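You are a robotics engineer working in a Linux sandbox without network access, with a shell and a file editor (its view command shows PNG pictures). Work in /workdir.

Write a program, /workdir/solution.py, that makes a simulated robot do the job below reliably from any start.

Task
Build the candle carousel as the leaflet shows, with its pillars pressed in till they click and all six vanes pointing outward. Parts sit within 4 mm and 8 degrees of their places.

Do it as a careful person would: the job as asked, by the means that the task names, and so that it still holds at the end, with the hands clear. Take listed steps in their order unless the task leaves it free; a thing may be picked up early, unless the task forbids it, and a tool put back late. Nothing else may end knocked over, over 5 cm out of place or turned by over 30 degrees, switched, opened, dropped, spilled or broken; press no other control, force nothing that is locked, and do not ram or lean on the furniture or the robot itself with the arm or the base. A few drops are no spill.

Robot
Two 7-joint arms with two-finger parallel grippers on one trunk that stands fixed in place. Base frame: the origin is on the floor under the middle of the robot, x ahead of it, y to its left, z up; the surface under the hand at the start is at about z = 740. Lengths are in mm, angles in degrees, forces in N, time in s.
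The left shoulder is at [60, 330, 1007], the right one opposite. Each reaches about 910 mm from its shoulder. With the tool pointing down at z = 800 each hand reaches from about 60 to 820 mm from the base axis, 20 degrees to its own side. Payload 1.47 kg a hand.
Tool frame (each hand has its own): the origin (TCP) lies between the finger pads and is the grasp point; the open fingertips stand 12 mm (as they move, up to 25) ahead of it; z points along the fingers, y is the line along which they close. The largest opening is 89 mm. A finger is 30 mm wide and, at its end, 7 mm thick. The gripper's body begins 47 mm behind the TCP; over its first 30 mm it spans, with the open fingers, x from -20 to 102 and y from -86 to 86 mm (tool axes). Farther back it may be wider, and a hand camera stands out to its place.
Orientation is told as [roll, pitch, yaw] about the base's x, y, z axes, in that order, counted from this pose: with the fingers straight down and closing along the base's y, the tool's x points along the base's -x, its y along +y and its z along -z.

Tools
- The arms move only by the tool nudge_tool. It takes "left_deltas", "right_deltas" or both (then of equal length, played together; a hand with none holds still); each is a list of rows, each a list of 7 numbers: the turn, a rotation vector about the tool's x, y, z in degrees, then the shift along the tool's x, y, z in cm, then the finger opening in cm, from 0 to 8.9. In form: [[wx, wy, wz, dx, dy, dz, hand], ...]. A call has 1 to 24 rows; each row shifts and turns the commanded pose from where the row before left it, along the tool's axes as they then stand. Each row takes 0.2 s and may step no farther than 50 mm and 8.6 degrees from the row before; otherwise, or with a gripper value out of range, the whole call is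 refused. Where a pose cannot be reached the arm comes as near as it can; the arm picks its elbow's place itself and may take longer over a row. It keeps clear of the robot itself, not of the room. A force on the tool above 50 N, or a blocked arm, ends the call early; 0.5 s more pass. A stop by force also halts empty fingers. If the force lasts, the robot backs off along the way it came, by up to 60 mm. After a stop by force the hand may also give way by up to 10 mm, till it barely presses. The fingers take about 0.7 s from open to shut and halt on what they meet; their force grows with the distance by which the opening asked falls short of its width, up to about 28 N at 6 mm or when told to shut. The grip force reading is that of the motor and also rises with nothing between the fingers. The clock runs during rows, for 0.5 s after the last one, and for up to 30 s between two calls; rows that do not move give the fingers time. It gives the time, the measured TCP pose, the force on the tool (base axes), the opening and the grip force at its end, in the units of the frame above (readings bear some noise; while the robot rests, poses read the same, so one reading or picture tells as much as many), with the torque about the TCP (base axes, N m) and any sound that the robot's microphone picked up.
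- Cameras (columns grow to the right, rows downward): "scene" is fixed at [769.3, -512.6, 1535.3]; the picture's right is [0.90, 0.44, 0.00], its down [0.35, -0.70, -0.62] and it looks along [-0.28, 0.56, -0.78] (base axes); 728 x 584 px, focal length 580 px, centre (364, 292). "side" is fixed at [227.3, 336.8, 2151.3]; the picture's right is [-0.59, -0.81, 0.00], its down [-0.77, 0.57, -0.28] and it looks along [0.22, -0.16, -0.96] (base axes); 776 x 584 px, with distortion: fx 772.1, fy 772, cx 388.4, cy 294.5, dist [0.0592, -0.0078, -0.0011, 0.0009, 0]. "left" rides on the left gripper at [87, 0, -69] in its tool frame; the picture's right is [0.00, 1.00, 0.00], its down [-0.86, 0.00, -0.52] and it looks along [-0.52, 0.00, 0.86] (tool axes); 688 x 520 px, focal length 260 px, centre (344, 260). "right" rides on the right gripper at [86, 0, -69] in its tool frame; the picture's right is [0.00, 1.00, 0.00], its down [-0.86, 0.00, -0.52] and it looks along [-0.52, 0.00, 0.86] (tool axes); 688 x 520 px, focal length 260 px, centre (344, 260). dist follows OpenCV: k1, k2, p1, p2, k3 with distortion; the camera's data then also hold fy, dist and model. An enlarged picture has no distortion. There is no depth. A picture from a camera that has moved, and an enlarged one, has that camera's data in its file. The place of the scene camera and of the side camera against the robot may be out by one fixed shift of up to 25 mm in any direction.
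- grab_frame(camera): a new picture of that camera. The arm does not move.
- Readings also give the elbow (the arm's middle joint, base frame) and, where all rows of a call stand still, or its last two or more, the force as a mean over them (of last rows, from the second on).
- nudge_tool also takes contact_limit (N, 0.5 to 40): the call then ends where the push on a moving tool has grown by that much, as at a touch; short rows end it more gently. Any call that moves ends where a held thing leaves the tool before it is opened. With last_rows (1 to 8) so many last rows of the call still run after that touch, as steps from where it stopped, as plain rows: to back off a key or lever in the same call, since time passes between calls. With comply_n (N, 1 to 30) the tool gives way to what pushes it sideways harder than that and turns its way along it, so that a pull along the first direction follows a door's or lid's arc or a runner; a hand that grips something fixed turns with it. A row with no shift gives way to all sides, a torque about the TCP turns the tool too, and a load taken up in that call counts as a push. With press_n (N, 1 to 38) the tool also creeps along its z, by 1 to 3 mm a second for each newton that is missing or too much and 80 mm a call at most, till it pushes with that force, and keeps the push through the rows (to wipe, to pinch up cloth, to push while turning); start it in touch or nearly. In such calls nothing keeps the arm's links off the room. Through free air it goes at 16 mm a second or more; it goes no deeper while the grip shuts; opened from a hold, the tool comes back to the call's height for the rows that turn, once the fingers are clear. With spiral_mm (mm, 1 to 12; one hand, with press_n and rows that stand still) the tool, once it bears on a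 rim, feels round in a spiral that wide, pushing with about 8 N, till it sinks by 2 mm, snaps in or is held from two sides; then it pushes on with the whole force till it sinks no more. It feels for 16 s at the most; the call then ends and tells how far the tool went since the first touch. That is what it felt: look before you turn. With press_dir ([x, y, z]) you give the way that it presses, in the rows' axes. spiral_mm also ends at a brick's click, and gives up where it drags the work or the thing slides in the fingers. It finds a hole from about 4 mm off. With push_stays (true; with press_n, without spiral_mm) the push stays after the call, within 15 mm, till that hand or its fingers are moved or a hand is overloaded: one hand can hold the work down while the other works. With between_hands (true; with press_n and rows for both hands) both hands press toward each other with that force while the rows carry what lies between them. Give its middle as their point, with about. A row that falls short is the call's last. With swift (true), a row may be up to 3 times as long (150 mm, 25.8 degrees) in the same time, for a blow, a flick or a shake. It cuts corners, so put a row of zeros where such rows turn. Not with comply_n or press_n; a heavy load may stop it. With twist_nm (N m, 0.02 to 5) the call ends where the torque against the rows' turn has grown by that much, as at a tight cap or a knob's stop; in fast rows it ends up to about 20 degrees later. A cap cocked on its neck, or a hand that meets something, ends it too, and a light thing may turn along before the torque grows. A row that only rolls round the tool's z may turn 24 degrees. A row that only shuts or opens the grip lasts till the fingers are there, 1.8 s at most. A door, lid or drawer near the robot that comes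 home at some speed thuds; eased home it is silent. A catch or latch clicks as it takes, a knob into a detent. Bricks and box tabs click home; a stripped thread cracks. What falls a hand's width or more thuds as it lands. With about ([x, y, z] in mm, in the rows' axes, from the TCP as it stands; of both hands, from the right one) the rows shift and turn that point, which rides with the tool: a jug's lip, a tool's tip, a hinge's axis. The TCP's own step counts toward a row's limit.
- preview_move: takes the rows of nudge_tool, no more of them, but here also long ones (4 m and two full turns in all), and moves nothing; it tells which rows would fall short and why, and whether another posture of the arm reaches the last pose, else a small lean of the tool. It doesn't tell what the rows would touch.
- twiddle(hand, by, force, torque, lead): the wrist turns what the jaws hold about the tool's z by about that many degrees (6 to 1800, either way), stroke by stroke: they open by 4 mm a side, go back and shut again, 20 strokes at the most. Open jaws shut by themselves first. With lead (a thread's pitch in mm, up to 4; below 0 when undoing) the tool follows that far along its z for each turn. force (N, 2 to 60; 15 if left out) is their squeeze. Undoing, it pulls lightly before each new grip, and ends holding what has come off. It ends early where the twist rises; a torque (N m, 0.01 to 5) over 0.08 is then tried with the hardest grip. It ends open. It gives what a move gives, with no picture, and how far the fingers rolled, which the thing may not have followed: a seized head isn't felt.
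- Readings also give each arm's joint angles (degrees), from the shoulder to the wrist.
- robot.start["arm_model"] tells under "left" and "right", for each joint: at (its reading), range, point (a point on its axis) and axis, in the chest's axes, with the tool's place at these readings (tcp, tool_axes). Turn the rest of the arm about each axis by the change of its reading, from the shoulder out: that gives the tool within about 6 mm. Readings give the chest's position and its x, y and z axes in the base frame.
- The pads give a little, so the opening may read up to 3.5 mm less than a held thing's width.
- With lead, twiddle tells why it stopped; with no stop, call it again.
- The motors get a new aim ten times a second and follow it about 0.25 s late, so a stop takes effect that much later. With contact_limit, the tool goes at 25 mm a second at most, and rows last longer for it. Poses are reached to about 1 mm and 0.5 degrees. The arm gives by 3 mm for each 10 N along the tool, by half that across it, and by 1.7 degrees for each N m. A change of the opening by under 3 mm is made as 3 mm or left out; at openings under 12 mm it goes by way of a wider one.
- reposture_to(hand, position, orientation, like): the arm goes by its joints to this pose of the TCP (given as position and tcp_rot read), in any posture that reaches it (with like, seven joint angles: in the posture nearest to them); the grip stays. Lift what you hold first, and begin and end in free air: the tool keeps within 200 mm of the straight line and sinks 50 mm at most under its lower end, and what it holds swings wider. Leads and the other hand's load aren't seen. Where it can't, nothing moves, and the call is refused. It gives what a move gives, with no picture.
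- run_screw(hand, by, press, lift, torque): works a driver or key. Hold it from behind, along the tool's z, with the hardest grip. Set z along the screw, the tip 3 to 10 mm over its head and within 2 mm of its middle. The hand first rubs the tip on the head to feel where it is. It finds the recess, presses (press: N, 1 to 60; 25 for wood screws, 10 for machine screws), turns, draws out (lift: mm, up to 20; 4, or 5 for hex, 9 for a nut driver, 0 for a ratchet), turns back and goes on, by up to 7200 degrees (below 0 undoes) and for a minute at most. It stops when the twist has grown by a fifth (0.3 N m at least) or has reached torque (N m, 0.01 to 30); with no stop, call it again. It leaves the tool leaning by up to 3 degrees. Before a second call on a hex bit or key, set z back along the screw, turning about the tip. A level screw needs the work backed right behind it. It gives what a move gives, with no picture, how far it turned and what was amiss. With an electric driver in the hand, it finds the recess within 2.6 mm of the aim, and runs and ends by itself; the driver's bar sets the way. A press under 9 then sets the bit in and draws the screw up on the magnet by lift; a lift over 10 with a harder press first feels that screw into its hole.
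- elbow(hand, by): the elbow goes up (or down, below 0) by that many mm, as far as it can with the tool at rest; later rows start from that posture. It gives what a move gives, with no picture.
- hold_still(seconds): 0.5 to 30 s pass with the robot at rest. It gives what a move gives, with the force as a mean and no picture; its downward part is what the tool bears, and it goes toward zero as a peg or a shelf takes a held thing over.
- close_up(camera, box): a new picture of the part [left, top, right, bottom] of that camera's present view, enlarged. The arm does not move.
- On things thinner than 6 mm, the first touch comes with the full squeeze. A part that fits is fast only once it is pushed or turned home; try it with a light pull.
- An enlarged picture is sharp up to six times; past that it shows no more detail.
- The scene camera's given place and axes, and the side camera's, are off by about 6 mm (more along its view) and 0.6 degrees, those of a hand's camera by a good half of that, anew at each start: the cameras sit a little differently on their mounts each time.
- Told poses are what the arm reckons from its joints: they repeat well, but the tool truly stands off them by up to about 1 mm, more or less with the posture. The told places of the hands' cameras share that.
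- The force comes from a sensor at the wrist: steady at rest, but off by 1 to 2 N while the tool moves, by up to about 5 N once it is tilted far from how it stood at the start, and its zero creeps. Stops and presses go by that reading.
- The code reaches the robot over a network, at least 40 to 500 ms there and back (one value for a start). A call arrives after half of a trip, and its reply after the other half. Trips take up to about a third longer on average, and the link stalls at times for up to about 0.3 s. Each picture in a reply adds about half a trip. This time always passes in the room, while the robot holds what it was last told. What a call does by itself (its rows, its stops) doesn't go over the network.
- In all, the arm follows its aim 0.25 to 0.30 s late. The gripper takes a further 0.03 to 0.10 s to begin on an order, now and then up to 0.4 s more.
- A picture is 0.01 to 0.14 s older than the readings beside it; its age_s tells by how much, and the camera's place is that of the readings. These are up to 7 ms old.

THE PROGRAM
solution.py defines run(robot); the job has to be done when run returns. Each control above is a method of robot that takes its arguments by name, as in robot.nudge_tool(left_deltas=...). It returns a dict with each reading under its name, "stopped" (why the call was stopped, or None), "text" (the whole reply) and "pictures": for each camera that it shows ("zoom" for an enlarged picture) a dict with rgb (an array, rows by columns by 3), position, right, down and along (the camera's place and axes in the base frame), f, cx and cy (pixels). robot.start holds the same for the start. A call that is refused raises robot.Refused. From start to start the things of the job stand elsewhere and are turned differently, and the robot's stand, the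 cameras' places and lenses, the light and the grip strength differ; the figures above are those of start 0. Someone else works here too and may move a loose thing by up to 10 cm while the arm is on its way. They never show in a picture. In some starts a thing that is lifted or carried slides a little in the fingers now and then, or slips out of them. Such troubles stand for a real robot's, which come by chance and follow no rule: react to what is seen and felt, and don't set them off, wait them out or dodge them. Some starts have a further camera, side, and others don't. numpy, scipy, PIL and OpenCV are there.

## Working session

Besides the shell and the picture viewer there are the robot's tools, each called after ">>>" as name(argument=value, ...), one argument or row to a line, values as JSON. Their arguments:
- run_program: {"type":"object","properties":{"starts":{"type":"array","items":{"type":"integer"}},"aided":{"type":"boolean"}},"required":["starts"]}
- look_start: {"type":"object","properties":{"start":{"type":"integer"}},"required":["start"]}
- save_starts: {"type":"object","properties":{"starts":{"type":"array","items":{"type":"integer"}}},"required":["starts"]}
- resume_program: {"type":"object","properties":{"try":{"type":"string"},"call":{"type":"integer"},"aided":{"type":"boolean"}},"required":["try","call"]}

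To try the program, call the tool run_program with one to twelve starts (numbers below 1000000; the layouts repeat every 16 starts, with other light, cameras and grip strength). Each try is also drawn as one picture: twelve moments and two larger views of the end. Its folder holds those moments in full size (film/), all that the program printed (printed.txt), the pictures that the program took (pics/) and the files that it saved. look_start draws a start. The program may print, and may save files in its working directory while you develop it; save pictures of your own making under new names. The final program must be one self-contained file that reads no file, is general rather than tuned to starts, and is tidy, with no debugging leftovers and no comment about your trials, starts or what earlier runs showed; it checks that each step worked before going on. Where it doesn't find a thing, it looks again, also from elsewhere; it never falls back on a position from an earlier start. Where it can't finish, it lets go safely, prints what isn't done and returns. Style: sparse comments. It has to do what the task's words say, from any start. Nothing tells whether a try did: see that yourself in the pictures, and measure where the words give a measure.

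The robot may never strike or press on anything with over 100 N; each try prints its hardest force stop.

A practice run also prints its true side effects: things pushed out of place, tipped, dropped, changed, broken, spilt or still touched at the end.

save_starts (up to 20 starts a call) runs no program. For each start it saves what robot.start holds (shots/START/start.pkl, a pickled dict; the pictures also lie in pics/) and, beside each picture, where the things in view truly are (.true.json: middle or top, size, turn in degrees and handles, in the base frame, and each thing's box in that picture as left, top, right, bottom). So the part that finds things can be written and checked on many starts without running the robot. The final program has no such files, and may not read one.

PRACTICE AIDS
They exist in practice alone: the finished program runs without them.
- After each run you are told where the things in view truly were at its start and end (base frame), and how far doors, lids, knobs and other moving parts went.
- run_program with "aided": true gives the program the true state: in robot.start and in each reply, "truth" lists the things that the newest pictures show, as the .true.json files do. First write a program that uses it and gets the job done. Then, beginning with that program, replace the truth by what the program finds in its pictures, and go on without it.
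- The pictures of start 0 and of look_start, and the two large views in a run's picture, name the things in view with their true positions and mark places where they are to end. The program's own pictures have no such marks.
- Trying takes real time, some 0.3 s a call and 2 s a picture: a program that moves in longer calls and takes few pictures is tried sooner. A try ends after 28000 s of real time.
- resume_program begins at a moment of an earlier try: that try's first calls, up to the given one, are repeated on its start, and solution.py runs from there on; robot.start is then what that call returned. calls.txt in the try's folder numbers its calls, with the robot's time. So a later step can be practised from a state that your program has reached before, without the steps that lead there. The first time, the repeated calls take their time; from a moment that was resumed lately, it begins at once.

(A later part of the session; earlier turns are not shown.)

```bash
cd /workdir && cat build.sh && wc -l src/*.py dev/*.py && cat src/10_geom.py src/20_parts.py
```

```text
#!/bin/bash
# build.sh [extra dev file]: concatenates src/*.py (+ dev file) into solution.py
cd /workdir; cat src/*.py $@ > solution.py; cat src/*.py > dev/sol.py
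   140 src/10_geom.py
   143 src/20_parts.py
   118 src/30_kin.py
    71 src/40_world.py
   162 src/50_arm.py
   139 src/60_picture.py
   107 src/70_fit.py
   149 src/75_search.py
    41 dev/cal1.py
    18 dev/cal2.py
    20 dev/col.py
    32 dev/data.py
    42 dev/dls.py
    44 dev/dv.py
    21 dev/e1.py
    28 dev/e2.py
    49 dev/e3.py
    42 dev/e4.py
    29 dev/e5.py
    34 dev/e6.py
    55 dev/kin.py
    87 dev/lib0.py
    15 dev/m1.py
    10 dev/m2.py
    10 dev/m3.py
    15 dev/q.py
    28 dev/rec.py
  1029 dev/sol.py
    10 dev/t1.py
    19 dev/t2.py
    40 dev/t3.py
    18 dev/t4.py
    16 dev/tab.py
    11 dev/wall.py
  2792 total
"""Builds the candle carousel in the leaflet's order with two arms and their hand cameras.

Lengths are in mm and angles in degrees. A pose is a 4 x 4 matrix in the robot's base frame.
"""
import cv2
import numpy as np
from scipy.optimize import least_squares
from scipy.spatial import ConvexHull
from scipy.spatial.transform import Rotation

X, Y, Z = np.eye(3)
DOWN = np.diag([-1.0, 1.0, -1.0])
norm = np.linalg.norm


class Setback(Exception):
    """A step did not work; the caller may look again and retry."""


class Dropped(Setback):
    def __init__(self, part):
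        super().__init__("the %s slipped out of the fingers" % part.shape.name)
        self.part = part


# ---------------------------------------------------------------- geometry

def unit(v):
    v = np.asarray(v, float)
    return v / np.maximum(norm(v, axis=-1, keepdims=True), 1e-12)


def turn(axis, degrees):
    x, y, z = axis
    k = np.array([[0, -z, y], [z, 0, -x], [-y, x, 0.0]])
    a = np.radians(degrees)[..., None, None]
    return np.eye(3) + np.sin(a) * k + (1 - np.cos(a)) * (k @ k)


def spin(rotvec):
    return Rotation.from_rotvec(rotvec, degrees=True).as_matrix()


def rotvec(r):
    return Rotation.from_matrix(r).as_rotvec(degrees=True)


def pose(r=np.eye(3), p=(0, 0, 0)):
    r, p = np.asarray(r, float), np.asarray(p, float)
    t = np.zeros(np.broadcast_shapes(r.shape[:-2], p.shape[:-1]) + (4, 4))
    t[..., :3, :3], t[..., :3, 3], t[..., 3, 3] = r, p, 1
    return t


def upright(p, yaw=0.0):
    return pose(turn(Z, yaw), p)


def inv(t):
    r = np.swapaxes(t[..., :3, :3], -1, -2)
    return pose(r, -(r @ t[..., :3, 3:])[..., 0])


def apply(t, points):
    points = np.asarray(points, float)
    if points.ndim == 1:
        return t[..., :3, :3] @ points + t[..., :3, 3]
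    return points @ np.swapaxes(t[..., :3, :3], -1, -2) + t[..., None, :3, 3]


def shifted(t, by):
    return pose(p=by) @ t


def backed(t, by):
    return t @ pose(p=-np.multiply.outer(by, Z))


def polar(radius, degrees, z=0.0):
    a = np.radians(degrees)
    return np.stack(np.broadcast_arrays(radius * np.cos(a), radius * np.sin(a), z), -1)


def heading(v):
    return np.degrees(np.arctan2(v[..., 1], v[..., 0]))


def between(a, b):
    return np.degrees(np.arccos(np.clip(np.sum(unit(a) * unit(b), -1), -1, 1)))


def angle_about(axis, a, b):
    return np.degrees(np.arctan2(np.sum(np.cross(a, b) * axis, -1),
                                 np.sum(a * b, -1) - np.sum(a * axis, -1) * np.sum(b * axis, -1)))


def swing(a, b):
    """The least rotation that takes direction a to direction b."""
    return spin(unit(np.cross(a, b) + 1e-9 * X) * between(a, b))


def wrapped(degrees, period=360.0):
    return (degrees + period / 2) % period - period / 2


def grid(*axes):
    return np.stack(np.meshgrid(*axes, indexing="ij"), -1).reshape(-1, len(axes)).astype(float)


def thinned(items, most):
    return items[np.linspace(0, len(items) - 1, min(most, len(items))).astype(int)]




def coordinates(t):
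    """A tool pose as position, lean from straight down (two numbers) and turn about its own axis."""
    lean = swing(-Z, t[:3, 2])
    return np.r_[t[:3, 3], rotvec(lean)[:2], heading((lean.T @ t[:3, :3] @ DOWN)[:, 0])]


def tool_pose(c):
    c = np.asarray(c, float)
    return pose(spin(c[..., 3:] * (1, 1, 0)) @ turn(Z, c[..., 5]) @ DOWN, c[..., :3])


def through(points, step, degrees=8.0):
    """Tool poses in even steps along straight lines through the given coordinates."""
    way = [points[0][None]]
        d = b - a
        n = int(np.ceil(max(norm(d[:3]) / step, (norm(d[3:5]) + abs(d[5])) / degrees)))
        way.append(np.linspace(a, b, n + 1)[1:])
    return tool_pose(np.concatenate(way if sum(map(len, way)) > 1 else way * 2))


def apart(a, b):
    """The distance and the angle between two poses."""
    cosine = (np.sum(a[..., :3, :3] * b[..., :3, :3], (-1, -2)) - 1) / 2
    return norm(a[..., :3, 3] - b[..., :3, 3], axis=-1), np.degrees(np.arccos(cosine.clip(-1, 1)))
# ---------------------------------------------------------------- the parts, as unions of convex pieces

RED, GREEN, BROWN, WOOD, PALE, WHITE, PAPER, TABLE, ANY = range(9)
TABLE_Z, BOARD, BASE_TOP, PILLAR_RING, CUP_RING = 740.0, 18.0, 20.0, 66.0, 88.0


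class Piece:
    def __init__(self, vertices, colour=ANY):
        self.vertices, self.colour = np.asarray(vertices, float), colour
        self.hull = ConvexHull(self.vertices)
        self.planes = np.unique(self.hull.equations.round(4), axis=0)
        self.low, self.high = self.vertices.min(0), self.vertices.max(0)

    def outside(self, points):
        return (points @ self.planes[:, :3].T + self.planes[:, 3]).max(-1)

    def hides(self, eye, points):
        at_eye = self.planes[:, :3] @ eye + self.planes[:, 3]
        rate = (points - eye) @ self.planes[:, :3].T
        t = -at_eye / np.where(np.abs(rate) < 1e-9, 1e-9, rate)
        return np.where(rate < 0, t, 0).max(1) < np.where(rate >= 0, t, 1).min(1).clip(max=1)

    def edges(self, spacing):
        """Rows of point, tangent and the normals of the two faces that meet there."""
        rows, normals = [], self.hull.equations[:, :3]
        for i, (face, others) in enumerate(zip(self.hull.simplices, self.hull.neighbors)):
            for k, j in enumerate(others):
                if i < j and normals[i] @ normals[j] < 0.9999:
                    a, b = self.vertices[np.delete(face, k)]
                    n = int(np.ceil(norm(b - a) / spacing))
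                    rows += [[a + (b - a) * (s + 0.5) / n, unit(b - a), normals[i], normals[j]] for s in range(n)]
        return np.array(rows)

    def skin(self, spacing, rng):
        """Rows of point and normal, spread over the surface."""
        corners = self.vertices[self.hull.simplices]
        area = norm(np.cross(corners[:, 1] - corners[:, 0], corners[:, 2] - corners[:, 0]), axis=1) / 2
        faces = rng.choice(len(area), int(area.sum() / spacing ** 2) + 8, p=area / area.sum())
        points = np.einsum("nk,nkj->nj", rng.dirichlet(np.ones(3), len(faces)), corners[faces])
        return np.stack([points, self.hull.equations[faces, :3]], 1)


def lathe(profile, colour=ANY, at=(0, 0, 0), sides=32):
    return Piece(np.concatenate([polar(r, np.arange(sides) * 360 / sides, z) for r, z in profile]) + at, colour)


def block(xs, ys, zs, colour=ANY):
    return Piece(grid(xs, ys, zs), colour)


def hole(centre, radius, square_at=None):
    """Edge rows for the dark mouth of a hole in a face that looks up."""
    if square_at is None:
        a = np.arange(0, 360, 20.0)
        points = polar(radius, a)
    else:
        a = np.repeat(np.arange(4) * 90.0, 4) + square_at
        points = polar(radius, a) + polar(radius, a + 90) * np.tile([-0.66, -0.22, 0.22, 0.66], 4)[:, None]
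    up = np.tile(Z, (len(a), 1))
    return np.stack([points + centre, polar(1, a + 90), up, up], 1)


class Shape:
    """A part. Its z axis points up when it is in place; `order` is its symmetry about z (0: round).

    The first piece is the one to search for. `seats` are poses over a surface that it has besides lying on it.
    """

    def __init__(self, name, pieces, holes=(), order=0, spacing=1.5, seats=(), loose=True):
        self.name, self.pieces, self.order = name, pieces, order
        rng = np.random.default_rng(0)
        edges, skin, colours = [], [], []
        for piece in pieces:
            rest = [other for other in pieces if other is not piece]
            e, s = piece.edges(spacing), piece.skin(spacing, rng)
            for other in rest:
                e = e[other.outside(e[:, 0]) > (0.05 if other.colour == piece.colour else -0.05) - (e[:, 1, 2] ** 2 > 0.5) * 0.04]
                s = s[other.outside(s[:, 0]) > 0.05]
            edges.append(e)
            skin.append(s)
            colours += [piece.colour] * len(s)
        self.edges = np.concatenate(edges + list(holes))
        self.mouth = np.arange(len(self.edges)) >= sum(map(len, edges))
        self.edge_colours = np.repeat([piece.colour for piece in pieces] + [ANY], [*map(len, edges), self.mouth.sum()])
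        self.crease = self.mouth | (np.sum(self.edges[:, 2] * self.edges[:, 3], 1) < 0.8)
        mixed = rng.permutation(len(colours))
        mixed = mixed[np.array(colours)[mixed] != ANY]
        self.skin, self.colours = np.concatenate(skin)[mixed], np.array(colours)[mixed]
        self.area, self.holes = len(mixed) * spacing ** 2, np.array([rows[:, 0].mean(0) for rows in holes]).reshape(-1, 3)
        self.key = skin[0][:, 0].mean(0)
        self.corners = np.concatenate([piece.vertices for piece in pieces])
        self.middle = (self.corners.min(0) + self.corners.max(0)) / 2
        self.radius = norm(self.corners - self.middle, axis=1).max()
        points = np.concatenate([self.corners, self.edges[~self.mouth, 0]])
        self.cloud = points[np.unique(points // 1.5, axis=0, return_index=True)[1]]
        _, first, self.cell = np.unique(self.cloud // 7, axis=0, return_index=True, return_inverse=True)
        self.sparse = self.cloud[first]
        self.lying = self.stable_poses(np.concatenate(skin)[:, 0].mean(0)) if loose else []
        self.rests = np.array([*seats, *self.lying])

    def stable_poses(self, centre):
        hull, found = ConvexHull(self.corners), {}
        for face, plane in zip(hull.simplices, hull.equations):
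            shares = np.linalg.solve((self.corners[face] - centre).T + 1e-9 * np.eye(3), plane[:3])
            if shares.min() > -0.12 * shares.sum():
                name = tuple(np.round(plane[:3] * 4)) if self.order == 1 else round(between(plane[:3], Z) / 8)
                found[name] = pose(swing(plane[:3], -Z), -plane[3] * Z)
        return list(found.values())


def blade():
    half = [(5.0, 5.0), (61.5, 19.6), (64.2, 19.8), (66.5, 18.7), (67.9, 16.6), (70.4, 6.0), (70.9, 0.0)]
    flat = [(x, side * y, z) for x, y in half for side in (-1, 1) for z in (-1, 1)]
    return Piece(apply(BLADE, flat), PALE)


BLADE = pose(turn(X, 30.0), (0, 0, 11.5))
PILLAR_ANGLES, CUP_ANGLES = 45.0 + 90 * np.arange(4), 90.0 * np.arange(4)
TOADSTOOL_ANGLES, VANE_ANGLES = 120.0 * np.arange(3), 60.0 * np.arange(6)
SEATED = [np.eye(4)]

BASE = Shape("base", [lathe([(108, -BASE_TOP), (108, -0.7), (107.3, 0)], WOOD, sides=48)]
             + [lathe(profile, ANY, at, 24) for at in polar(CUP_RING, CUP_ANGLES) for profile in ([(16, 0), (16, 2)], [(10.5, 2), (10.5, 16)])],
             [hole(at, 3.95) for at in polar(PILLAR_RING, PILLAR_ANGLES, -1)] + [hole(-Z, 3.0)], 4, 3.0, [pose(p=BASE_TOP * Z)], False)
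TURNTABLE = Shape("turntable", [lathe([(43, 0), (43, 11.5), (42.5, 12)], GREEN), lathe([(7, 12), (7, 61), (4, 66)], WOOD),
                                lathe([(2.5, 66), (2.5, 144.3), (1.8, 145)], sides=16), lathe([(1.8, -16), (2.5, -15.3), (2.5, 0)], sides=16)],
                  [hole(at, 3.9) for at in polar(29, TOADSTOOL_ANGLES, 11)], 3, seats=SEATED)
TOADSTOOL = Shape("toadstool", [lathe([(12, 23.8), (12, 28.3), (9.8, 33.3), (5, 38.2)], RED), lathe([(7.5, 0), (5.6, 23.8)], WHITE),
                                lathe([(2.8, -8.7), (3.5, -8), (3.5, 0)], WOOD, sides=16)], spacing=1.0, seats=SEATED)
PILLAR = Shape("pillar", [lathe([(5.5, 18), (7.2, 42), (5.3, 87)], BROWN), lathe([(8, 0), (8, 14), (5.5, 18)], BROWN),
                          lathe([(5.3, 87), (8, 92), (8, 105)], BROWN), lathe([(3.6, 105), (3.6, 115.5), (2.2, 117)], WOOD, sides=16),
                          lathe([(2.8, -12), (3.6, -11), (3.6, 0)], WOOD, sides=16)], seats=SEATED)
PLATE = Shape("top plate", [Piece([turn(Z, a) @ (64, y, z) for a in CUP_ANGLES for y in (-46, 46) for z in (0, 8)], PALE),
                            lathe([(12, 8), (12, 22)], BROWN)],
              [hole(at, 4.3) for at in polar(PILLAR_RING, PILLAR_ANGLES, 8)] + [hole(22 * Z, 3.5)], 4, 2.0, [pose(p=8 * Z)])
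CANDLE = Shape("candle", [lathe([(6.2, 0), (6.9, 1), (6.9, 67.5), (2, 74)], RED), lathe([(0.55, 74), (0.55, 79)], sides=8)],
               seats=[pose(p=-16 * Z)])
HUB = Shape("hub", [lathe([(41, 0), (41, 11.5), (40.5, 12)], RED), lathe([(9, 12), (9, 29), (6, 33)], RED)],
            [hole(polar(30, a, 11), 3.8, a) for a in VANE_ANGLES], 6)
VANE = Shape("vane", [blade(), block((-5.9, 5.9), (-5.9, 5.9), (0, 19.9), PALE), block((-3.5, 3.5), (-3.5, 3.5), (-10.7, 0), PALE)],
             order=1, spacing=1.0, seats=SEATED + [pose(turn(X, flip), 1.5 * Z) @ inv(BLADE) for flip in (0, 180)])
BOARDS = [Shape("board", [block((-x, x), (-y, y), (0, BOARD), WOOD)], (), 2, 4.0, SEATED, False) for x, y in ((137.5, 137.5), (142.5, 145))]
LEAFLET = Shape("leaflet", [Piece(grid((0, 304), (-215, 215), (-3, 0)) @ turn(Y, -60.0).T, PAPER)], (), 1, 6.0, SEATED, False)
```

```bash
cd /workdir && cat src/40_world.py src/60_picture.py src/70_fit.py
```

```text
# ---------------------------------------------------------------- what stands where

def paint(image, points, value):
    cv2.fillConvexPoly(image, cv2.convexHull(np.rint(points).clip(-20000, 20000).astype(np.int32)), value)


class Thing:
    def __init__(self, shape, at):
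        self.shape, self.pose = shape, at
        self.seat, self.hand, self.quality = None, None, 0.0

    @property
    def middle(self):
        return apply(self.pose, self.shape.middle)


class World:
    """The table, the wall along its left edge and the things that have been found."""
    FAR = 25.0

    def __init__(self):
        self.things, self.table = [], TABLE_Z
        self.low, self.high = np.array([200.0, -750.0]), np.array([1200.0, 600.0])

    def all(self, *shapes):
        return [t for t in self.things if t.shape in shapes]

    def standing(self, *without):
        return [t for t in self.things if not t.hand and t not in without]

    def relief(self):
        """A function that gives the height of the table, board or base under points."""
        corner, heights = np.array([0, -1000]), np.full((2000, 1400), self.table, np.float32)
        for slab in self.all(*BOARDS, BASE):
            points = apply(slab.pose, slab.shape.pieces[0].vertices)
            paint(heights, points[:, :2] - corner, float(points[:, 2].max()))
        return lambda points: heights[tuple(np.moveaxis(np.rint(points[..., :2] - corner).clip(0, (1399, 1999)).astype(int), -1, 0)[::-1])]

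    def from_wall(self, points):
        return self.high[1] + 10 - points[..., 1]

    def distance(self, points, things, far=FAR):
        """From each point to the nearest surface, never overrated."""
        flat = points.reshape(-1, 3)
        best = np.minimum(np.minimum(flat[:, 2] - self.table, self.from_wall(flat)), far)
        for thing in things:
            near = np.flatnonzero(np.sum((flat - thing.middle) ** 2, 1) < (thing.shape.radius + far) ** 2)
            local = apply(inv(thing.pose), flat[near])
            for piece in thing.shape.pieces if len(near) else ():
                rough = norm(np.maximum(np.maximum(piece.low - local, local - piece.high), 0), axis=1)
                close = rough < best[near]
                exact = piece.outside(local[close])
                best[near[close]] = np.minimum(best[near[close]], np.where(exact > 0, np.maximum(exact, rough[close]), exact))
        return best.reshape(points.shape[:-1])

    def gaps(self, tools, opening, things, far=FAR):
        """The least gap between the gripper and anything else, for each tool pose."""
        boxes, back = gripper_boxes(opening), inv(tools)
        gap = self.distance(apply(tools, gripper_points(opening)), things, far).min(1)
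        for thing in things:
            shape, local = thing.shape, back @ thing.pose
            near = np.flatnonzero(box_distance(boxes, apply(local, shape.middle)) - shape.radius < gap)
            if len(near):
                rough = box_distance(boxes, apply(local[near], shape.sparse))
                gap[near] = np.minimum(gap[near], rough.min(1))
                i, j = np.nonzero((rough < np.minimum(gap[near], 8)[:, None] + 8)[:, shape.cell])
                points = np.einsum("nij,nj->ni", local[near[i], :3, :3], shape.cloud[j]) + local[near[i], :3, 3]
                np.minimum.at(gap, near[i], box_distance(boxes, points))
        return gap


# ---------------------------------------------------------------- pictures

class Picture:
    def __init__(self, shot, arm):
        self.arm, self.tool, self.width = arm, arm.tool, arm.width
        self.rgb, self.f, self.centre = np.asarray(shot["rgb"]), shot["f"], np.array([shot["cx"], shot["cy"]]) - 0.5
        self.told = pose(spin(rotvec(np.array([shot["right"], shot["down"], shot["along"]]).T)), shot["position"])
        self.size = np.array(self.rgb.shape[1::-1])
        self.blurs, self.maps = {}, None
        boxes = gripper_boxes(self.width + 0.5)[:9]
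        self.gripper = [Piece(apply(self.tool, grid(*box) * (1, side, 1))) for box in boxes for side in (1, -1)]

    @property
    def camera(self):
        return self.told @ self.arm.lens

    def project(self, points, camera=None):
        camera = self.camera if camera is None else camera
        local = (points - camera[:3, 3]) @ camera[:3, :3]
        return local[..., :2] * (self.f / np.maximum(local[..., 2:], 1.0)) + self.centre

    def blurred(self, level):
        if level not in self.blurs:
            self.blurs[level] = cv2.GaussianBlur(self.rgb.astype(np.float32), (0, 0), 0.8 * 2 ** level)
        return self.blurs[level]

    def tones(self, level=0):
        """The logarithms of red over green, of blue over green and of green."""
        r, g, b = np.moveaxis(np.log(self.blurred(level) + 4), 2, 0)
        return np.stack([r - g, b - g, g], 2)

    def likeness(self, colours=None, uv=None):
        """How much pixels look like each of the colours, judged against the table's."""
        if self.maps is None:
            r, b, light = np.moveaxis(self.tones() - self.arm.tint, 2, 0)
            hue, lit = np.degrees(np.arctan2(-b, r)), ramp(light, -1.3, -1.0)
            wood = ramp(r, 0.07, 0.13) * ramp(r, 0.6, 0.5) * ramp(hue, 6, 12) * lit
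            self.maps = np.float32([
                ramp(r, 0.42, 0.6) * ramp(hue, 14, 8), ramp(-r - b, 0.08, 0.17) * ramp(r, 0, -0.05),
                ramp(r, 0.18, 0.25) * ramp(r, 0.58, 0.48) * ramp(hue, 16, 11) * ramp(light, 0.02, -0.13), wood, wood,
                ramp(r, 0.06, 0.11) * ramp(r, 0.5, 0.36) * ramp(hue, 20, 12) * lit, ramp(b, 0.02, 0.07) * ramp(r, 0.3, 0.2) * lit,
                ramp(np.hypot(r, b), 0.085, 0.05) * lit, np.ones_like(r)])
        if colours is None:
            return self.maps
        uv = np.rint(uv).clip(0, self.size - 1).astype(int)
        return self.maps[colours, uv[..., 1], uv[..., 0]]

    def cover(self, pieces):
        """The pixels that the pieces, given as pose and piece, would cover."""
        mask = np.zeros(self.rgb.shape[:2], np.uint8)
        for at, piece in pieces:
            points = apply(at, piece.vertices)
            ahead = (points - self.camera[:3, 3]) @ self.camera[:3, 2] > 5
            if ahead.sum() > 2:
                paint(mask, self.project(points[ahead]), 1)
        return mask

    def sees(self, points, things):
        """Which points lie in the picture with neither the gripper nor one of the things before them."""
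        eye, uv = self.camera[:3, 3], self.project(points)
        seen = np.all((uv > 3) & (uv < self.size - 4), 1) & ((points - eye) @ self.camera[:3, 2] > 20)
        points = points + 0.4 * unit(eye - points)
        for piece in self.gripper:
            seen[seen] = ~piece.hides(eye, points[seen])
        for thing in things:
            near = seen & (norm(np.cross(unit(points - eye), thing.middle - eye), axis=1) < thing.shape.radius)
            if near.any():
                back = inv(thing.pose)
                local_eye, local = apply(back, eye), apply(back, points[near])
                seen[near] = ~np.any([piece.hides(local_eye, local) for piece in thing.shape.pieces], 0)
        return seen


def ramp(value, zero, one):
    return np.clip((value - zero) / (one - zero), 0, 1)


def sample(image, uv):
    return cv2.remap(image, np.float32(uv[..., 0]), np.float32(uv[..., 1]), cv2.INTER_LINEAR, borderMode=cv2.BORDER_REPLICATE)


def table_tones(picture):
    """The tones of the table: the greenest large patch in front of the robot."""
    points = grid(np.arange(430, 850, 6), np.arange(-450, 450, 6), [TABLE_Z])
    tones = sample(picture.tones(1), picture.project(points[picture.sees(points, [])])[None])[0]
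    tones = tones[tones[:, 2] > np.median(tones[:, 2]) - 0.6]
    found = np.median(tones[tones[:, 0] <= np.percentile(tones[:, 0], 25)], 0)
    for _ in range(3):
        found = np.median(tones[norm(tones[:, :2] - found[:2], axis=1) < 0.045], 0)
    return found


class Camera:
    """Takes pictures with one hand's camera and finds places to look from."""
    AIM = np.array([-0.34, 0, 0.94])
    ATTITUDES = tool_pose([[0, 0, 0, *polar(lean, a)[:2], yaw] for lean in (0, 15, 30, 45)
                           for a in range(0, 360, 45 if lean else 360) for yaw in range(0, 360, 20)])[:, :3, :3]

    def __init__(self, arm):
        self.arm, self.wide = arm, None

    def whole(self):
        self.wide = Picture(self.arm.robot.grab_frame(camera=self.arm.side)["pictures"][self.arm.side], self.arm)
        self.mount = inv(self.arm.tool) @ self.wide.told
        if self.arm.tint is None:
            self.arm.tint = table_tones(self.wide)
        return self.wide

    def snap(self, points, border=10.0):
        """An enlarged picture that takes in the points and a border round them."""
        arm, size = self.arm, self.wide.size
        around = (np.reshape(points, (-1, 1, 3)) + border * np.r_[np.eye(3), -np.eye(3)]).reshape(-1, 3)
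        seen = self.wide.project(around, arm.tool @ self.mount @ arm.lens).clip(0, size)
        half = size / 2 * np.clip((np.ptp(seen, axis=0) / size).max(), 1 / 6, 1)
        centre = np.clip((seen.min(0) + seen.max(0)) / 2, half, size - half)
        box = np.r_[centre - half, centre + half].round().astype(int).tolist()
        return Picture(arm.robot.close_up(camera=arm.side, box=box)["pictures"]["zoom"], arm)

    def go_to_view(self, point, distance, before=(), varied=False):
        """Moves to where the point is in view, from another side than in the pictures before."""
        arm, r = self.arm, self.ATTITUDES
        sight = r @ self.AIM
        tools = pose(r, point - distance * sight - r @ self.mount[:3, 3])
        cost = arm.kin.best(tools)[0] + (np.maximum(between(sight, -Z) - 28, 0) / 10) ** 2 + apart(tools, arm.tool)[1] / 60
        for picture in before:
            cost += 8 * np.exp(-(between(sight, point - picture.told[:3, 3]) / 24) ** 2)
            if varied:
                cost += 6 * np.exp(-(apart(tools, picture.tool)[1] / 65) ** 2) + 5 * np.exp(-(between(r[:, :, 2], picture.tool[:3, 2]) / 28) ** 2)
        order = np.argsort(cost)[:min(80, np.isfinite(cost).sum())]
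        for tool in tools[order][arm.margins(tools[order]) > 20][:3] if len(order) else ():
            try:
                return arm.travel(tool)
            except Dropped:
                raise
            except Setback:
                continue
        raise Setback("no place to look from")


# ---------------------------------------------------------------- fitting shapes to the edges in pictures

def outline(thing, picture, others, most=260):
    """The visible edge points of a thing: their rows in its shape, and which of them lie on its silhouette."""
    shape = thing.shape
    view = unit(apply(inv(thing.pose), picture.camera[:3, 3]) - shape.edges[:, 0])
    one, two = np.sum(shape.edges[:, 2] * view, 1), np.sum(shape.edges[:, 3] * view, 1)
    rim = one * two < 0
    rows = np.flatnonzero((rim | shape.crease & (np.minimum(one, two) > 0.12)) & (np.abs(np.sum(shape.edges[:, 1] * view, 1)) < 0.95))
    rows = np.r_[thinned(rows[~shape.mouth[rows]], most), rows[shape.mouth[rows]]]
    rows = rows[picture.sees(apply(thing.pose, shape.edges[rows, 0] + np.outer(shape.mouth[rows], Z)), [thing] + others)]
    return rows, rim[rows]


class Matches:
    """For each outline point, the likeliest edge across it within about `reach` mm."""
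    STEPS = np.arange(-12, 13)

    def __init__(self, thing, picture, rows, rim, reach):
        edges, r, eye = thing.shape.edges[rows], thing.pose[:3, :3], picture.camera[:3, 3]
        self.picture, self.rim, self.mouth, self.local = picture, rim, thing.shape.mouth[rows], edges[:, 0]
        self.points, tangent = apply(thing.pose, edges[:, 0]), edges[:, 1] @ r.T
        self.normals = unit(np.cross(tangent, self.points - eye))
        outward = np.where(self.mouth[:, None], np.cross(edges[:, 1], Z), edges[:, 2] + edges[:, 3]) @ r.T
        self.normals *= np.sign(np.sum(self.normals * outward, 1) + 1e-9)[:, None]
        uv = picture.project(self.points)
        along = unit(picture.project(self.points + 0.1 * tangent) - uv)
        self.across = along[:, ::-1] * (1, -1)
        scale = np.sum((picture.project(self.points + 0.1 * self.normals) - uv) * self.across, 1) * 10
        self.across *= np.sign(scale)[:, None]
        self.pixel = 1 / np.abs(scale)
        width = np.maximum(reach / self.pixel, 1.3)
        step = np.maximum(width / 5, 0.6)
        line = uv[:, None] + self.across[:, None] * (self.STEPS * step[:, None])[..., None]
        level = int(np.clip(np.log2(np.median(step)) + 0.5, 0, 3))
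        values = np.mean([sample(picture.blurred(level), line + along[:, None] * s * 2 ** level) for s in (-1.2, 0, 1.2)], 0)
        slope = norm(values[:, 2:] - values[:, :-2], axis=2) / (values[:, 1:-1].mean(2) + 25) / (2 * step[:, None]) * 2 ** level
        middle = slope[:, 1:-1]
        worth = np.where((middle >= slope[:, :-2]) & (middle > slope[:, 2:]), middle ** 2 / (middle ** 2 + 0.045 ** 2), 0)
        inward = line[:, 2:-2] - self.across[:, None] * 2.5 * 1.5 ** level
        worth *= np.where(rim[:, None], 0.25 + 0.75 * picture.likeness(thing.shape.edge_colours[rows][:, None], inward), 0.6)
        grey = values.max(2)
        worth *= np.where(self.mouth[:, None], 1.7 * np.clip(2.5 - 2.5 * grey[:, :-4] / (grey[:, 4:] + 1), 0, 1), 1)
        i, k = np.arange(len(rows)), (worth * np.exp(-0.5 * (self.STEPS[2:-2] * (step / width)[:, None]) ** 2)).argmax(1)
        low, top, high = slope[i, k], slope[i, k + 1], slope[i, k + 2]
        shift = (self.STEPS[k + 2] + np.clip(0.5 * (low - high) / np.minimum(low - 2 * top + high, -1e-9), -1, 1)) * step
        self.uv, self.error, self.worth = uv + self.across * shift[:, None], shift * self.pixel, worth[i, k]
        self.weight = self.worth / (1 + (shift / (0.6 * width)) ** 2) ** 2 * np.where(self.mouth, 2, 1)


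def fit(things, pictures, world, shift, tilt, reach=2.0, frame=None):
    """Moves the things as one to suit the pictures and returns the share of their outline that was found.

    `shift` and `tilt` are the expected errors along and about the axes of `frame`.
    """
    frame = pose(p=things[0].middle) if frame is None else frame
    starts, x = [thing.pose for thing in things], np.zeros(6)
    prior = np.diag(1 / np.r_[np.broadcast_to(shift, 3), np.radians(np.broadcast_to(tilt, 3))] ** 2)
    reaches = [max(reach * 0.72 ** i, 0.35) for i in range(int(np.log(reach / 0.35) / 0.33) + 4)]
    for i, near in enumerate(reaches):
        if i % 2 == 0:
            seen = [(t, p, *outline(t, p, [o for o in world.things if o is not t])) for t in things for p in pictures]
        found = [Matches(*entry, near) for entry in seen if len(entry[2]) > 5]
        normal, pull = prior.copy(), -prior @ x
        for m in found:
            rates = np.c_[m.normals @ frame[:3, :3], np.cross(m.points - frame[:3, 3] - frame[:3, :3] @ x[:3], m.normals) @ frame[:3, :3]]
            weight = m.weight * 30 / max(len(rates), 80) / (0.15 ** 2 + (0.5 * m.pixel) ** 2 + (0.15 * near) ** 2)
            normal += (rates.T * weight) @ rates
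            pull += (rates.T * weight) @ m.error
        x += np.linalg.solve(normal, pull)
        for thing, start in zip(things, starts):
            thing.pose = frame @ pose(spin(np.degrees(x[3:])), x[:3]) @ inv(frame) @ start
    hits = [(np.minimum(m.worth / 0.5, 1) * np.exp(-0.5 * (m.error / np.hypot(0.45, 0.9 * m.pixel)) ** 2))[m.rim | m.mouth] for m in found]
    return sum(h.sum() for h in hits) / max(sum(map(len, hits)), 25)


def calibrate(base, pictures, world):
    """Finds how the hand cameras truly sit, and with them the base's place, from views of the base."""
    arms = list({picture.arm: None for picture in pictures})
    for reach in (7.0, 1.5):
        found = []
        for picture in pictures:
            copy = Thing(BASE, base.pose)
            others = World()
            if fit([copy], [picture], others, reach, (0.5, 0.5, 3), reach) > 0.45:
                found.append(Matches(copy, picture, *outline(copy, picture, []), 0.4))

        def lens(x, arm):
            own = x[4 + 6 * arms.index(arm):][:6]
            return pose(spin(own[3:]), own[:3])

        def errors(x):
            rows = [(x[2:3] - TABLE_Z - BASE_TOP) / 2, x[4:] / np.tile([4, 4, 4, 0.4, 0.4, 0.4], len(arms))]
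            for m in found:
                uv = m.picture.project(apply(upright(x[:3], x[3]), m.local), m.picture.told @ lens(x, m.picture.arm))
                rows.append(np.sum((uv - m.uv) * m.across, 1) * m.pixel * np.sqrt(m.weight) * (m.local[:, 2] < 0.5) * 2)
            return np.concatenate(rows)

        if any(sum(m.picture.arm is arm for m in found) < 3 for arm in arms):
            raise Setback("too few good views of the base")
        x = least_squares(errors, np.r_[base.pose[:3, 3], heading(base.pose[:3, 0]), np.zeros(6 * len(arms))], loss="soft_l1").x
        base.pose = upright(x[:3], x[3])
        for arm in arms:
            arm.lens = lens(x, arm)
    return x, errors(x)[13:].std() / 2
```

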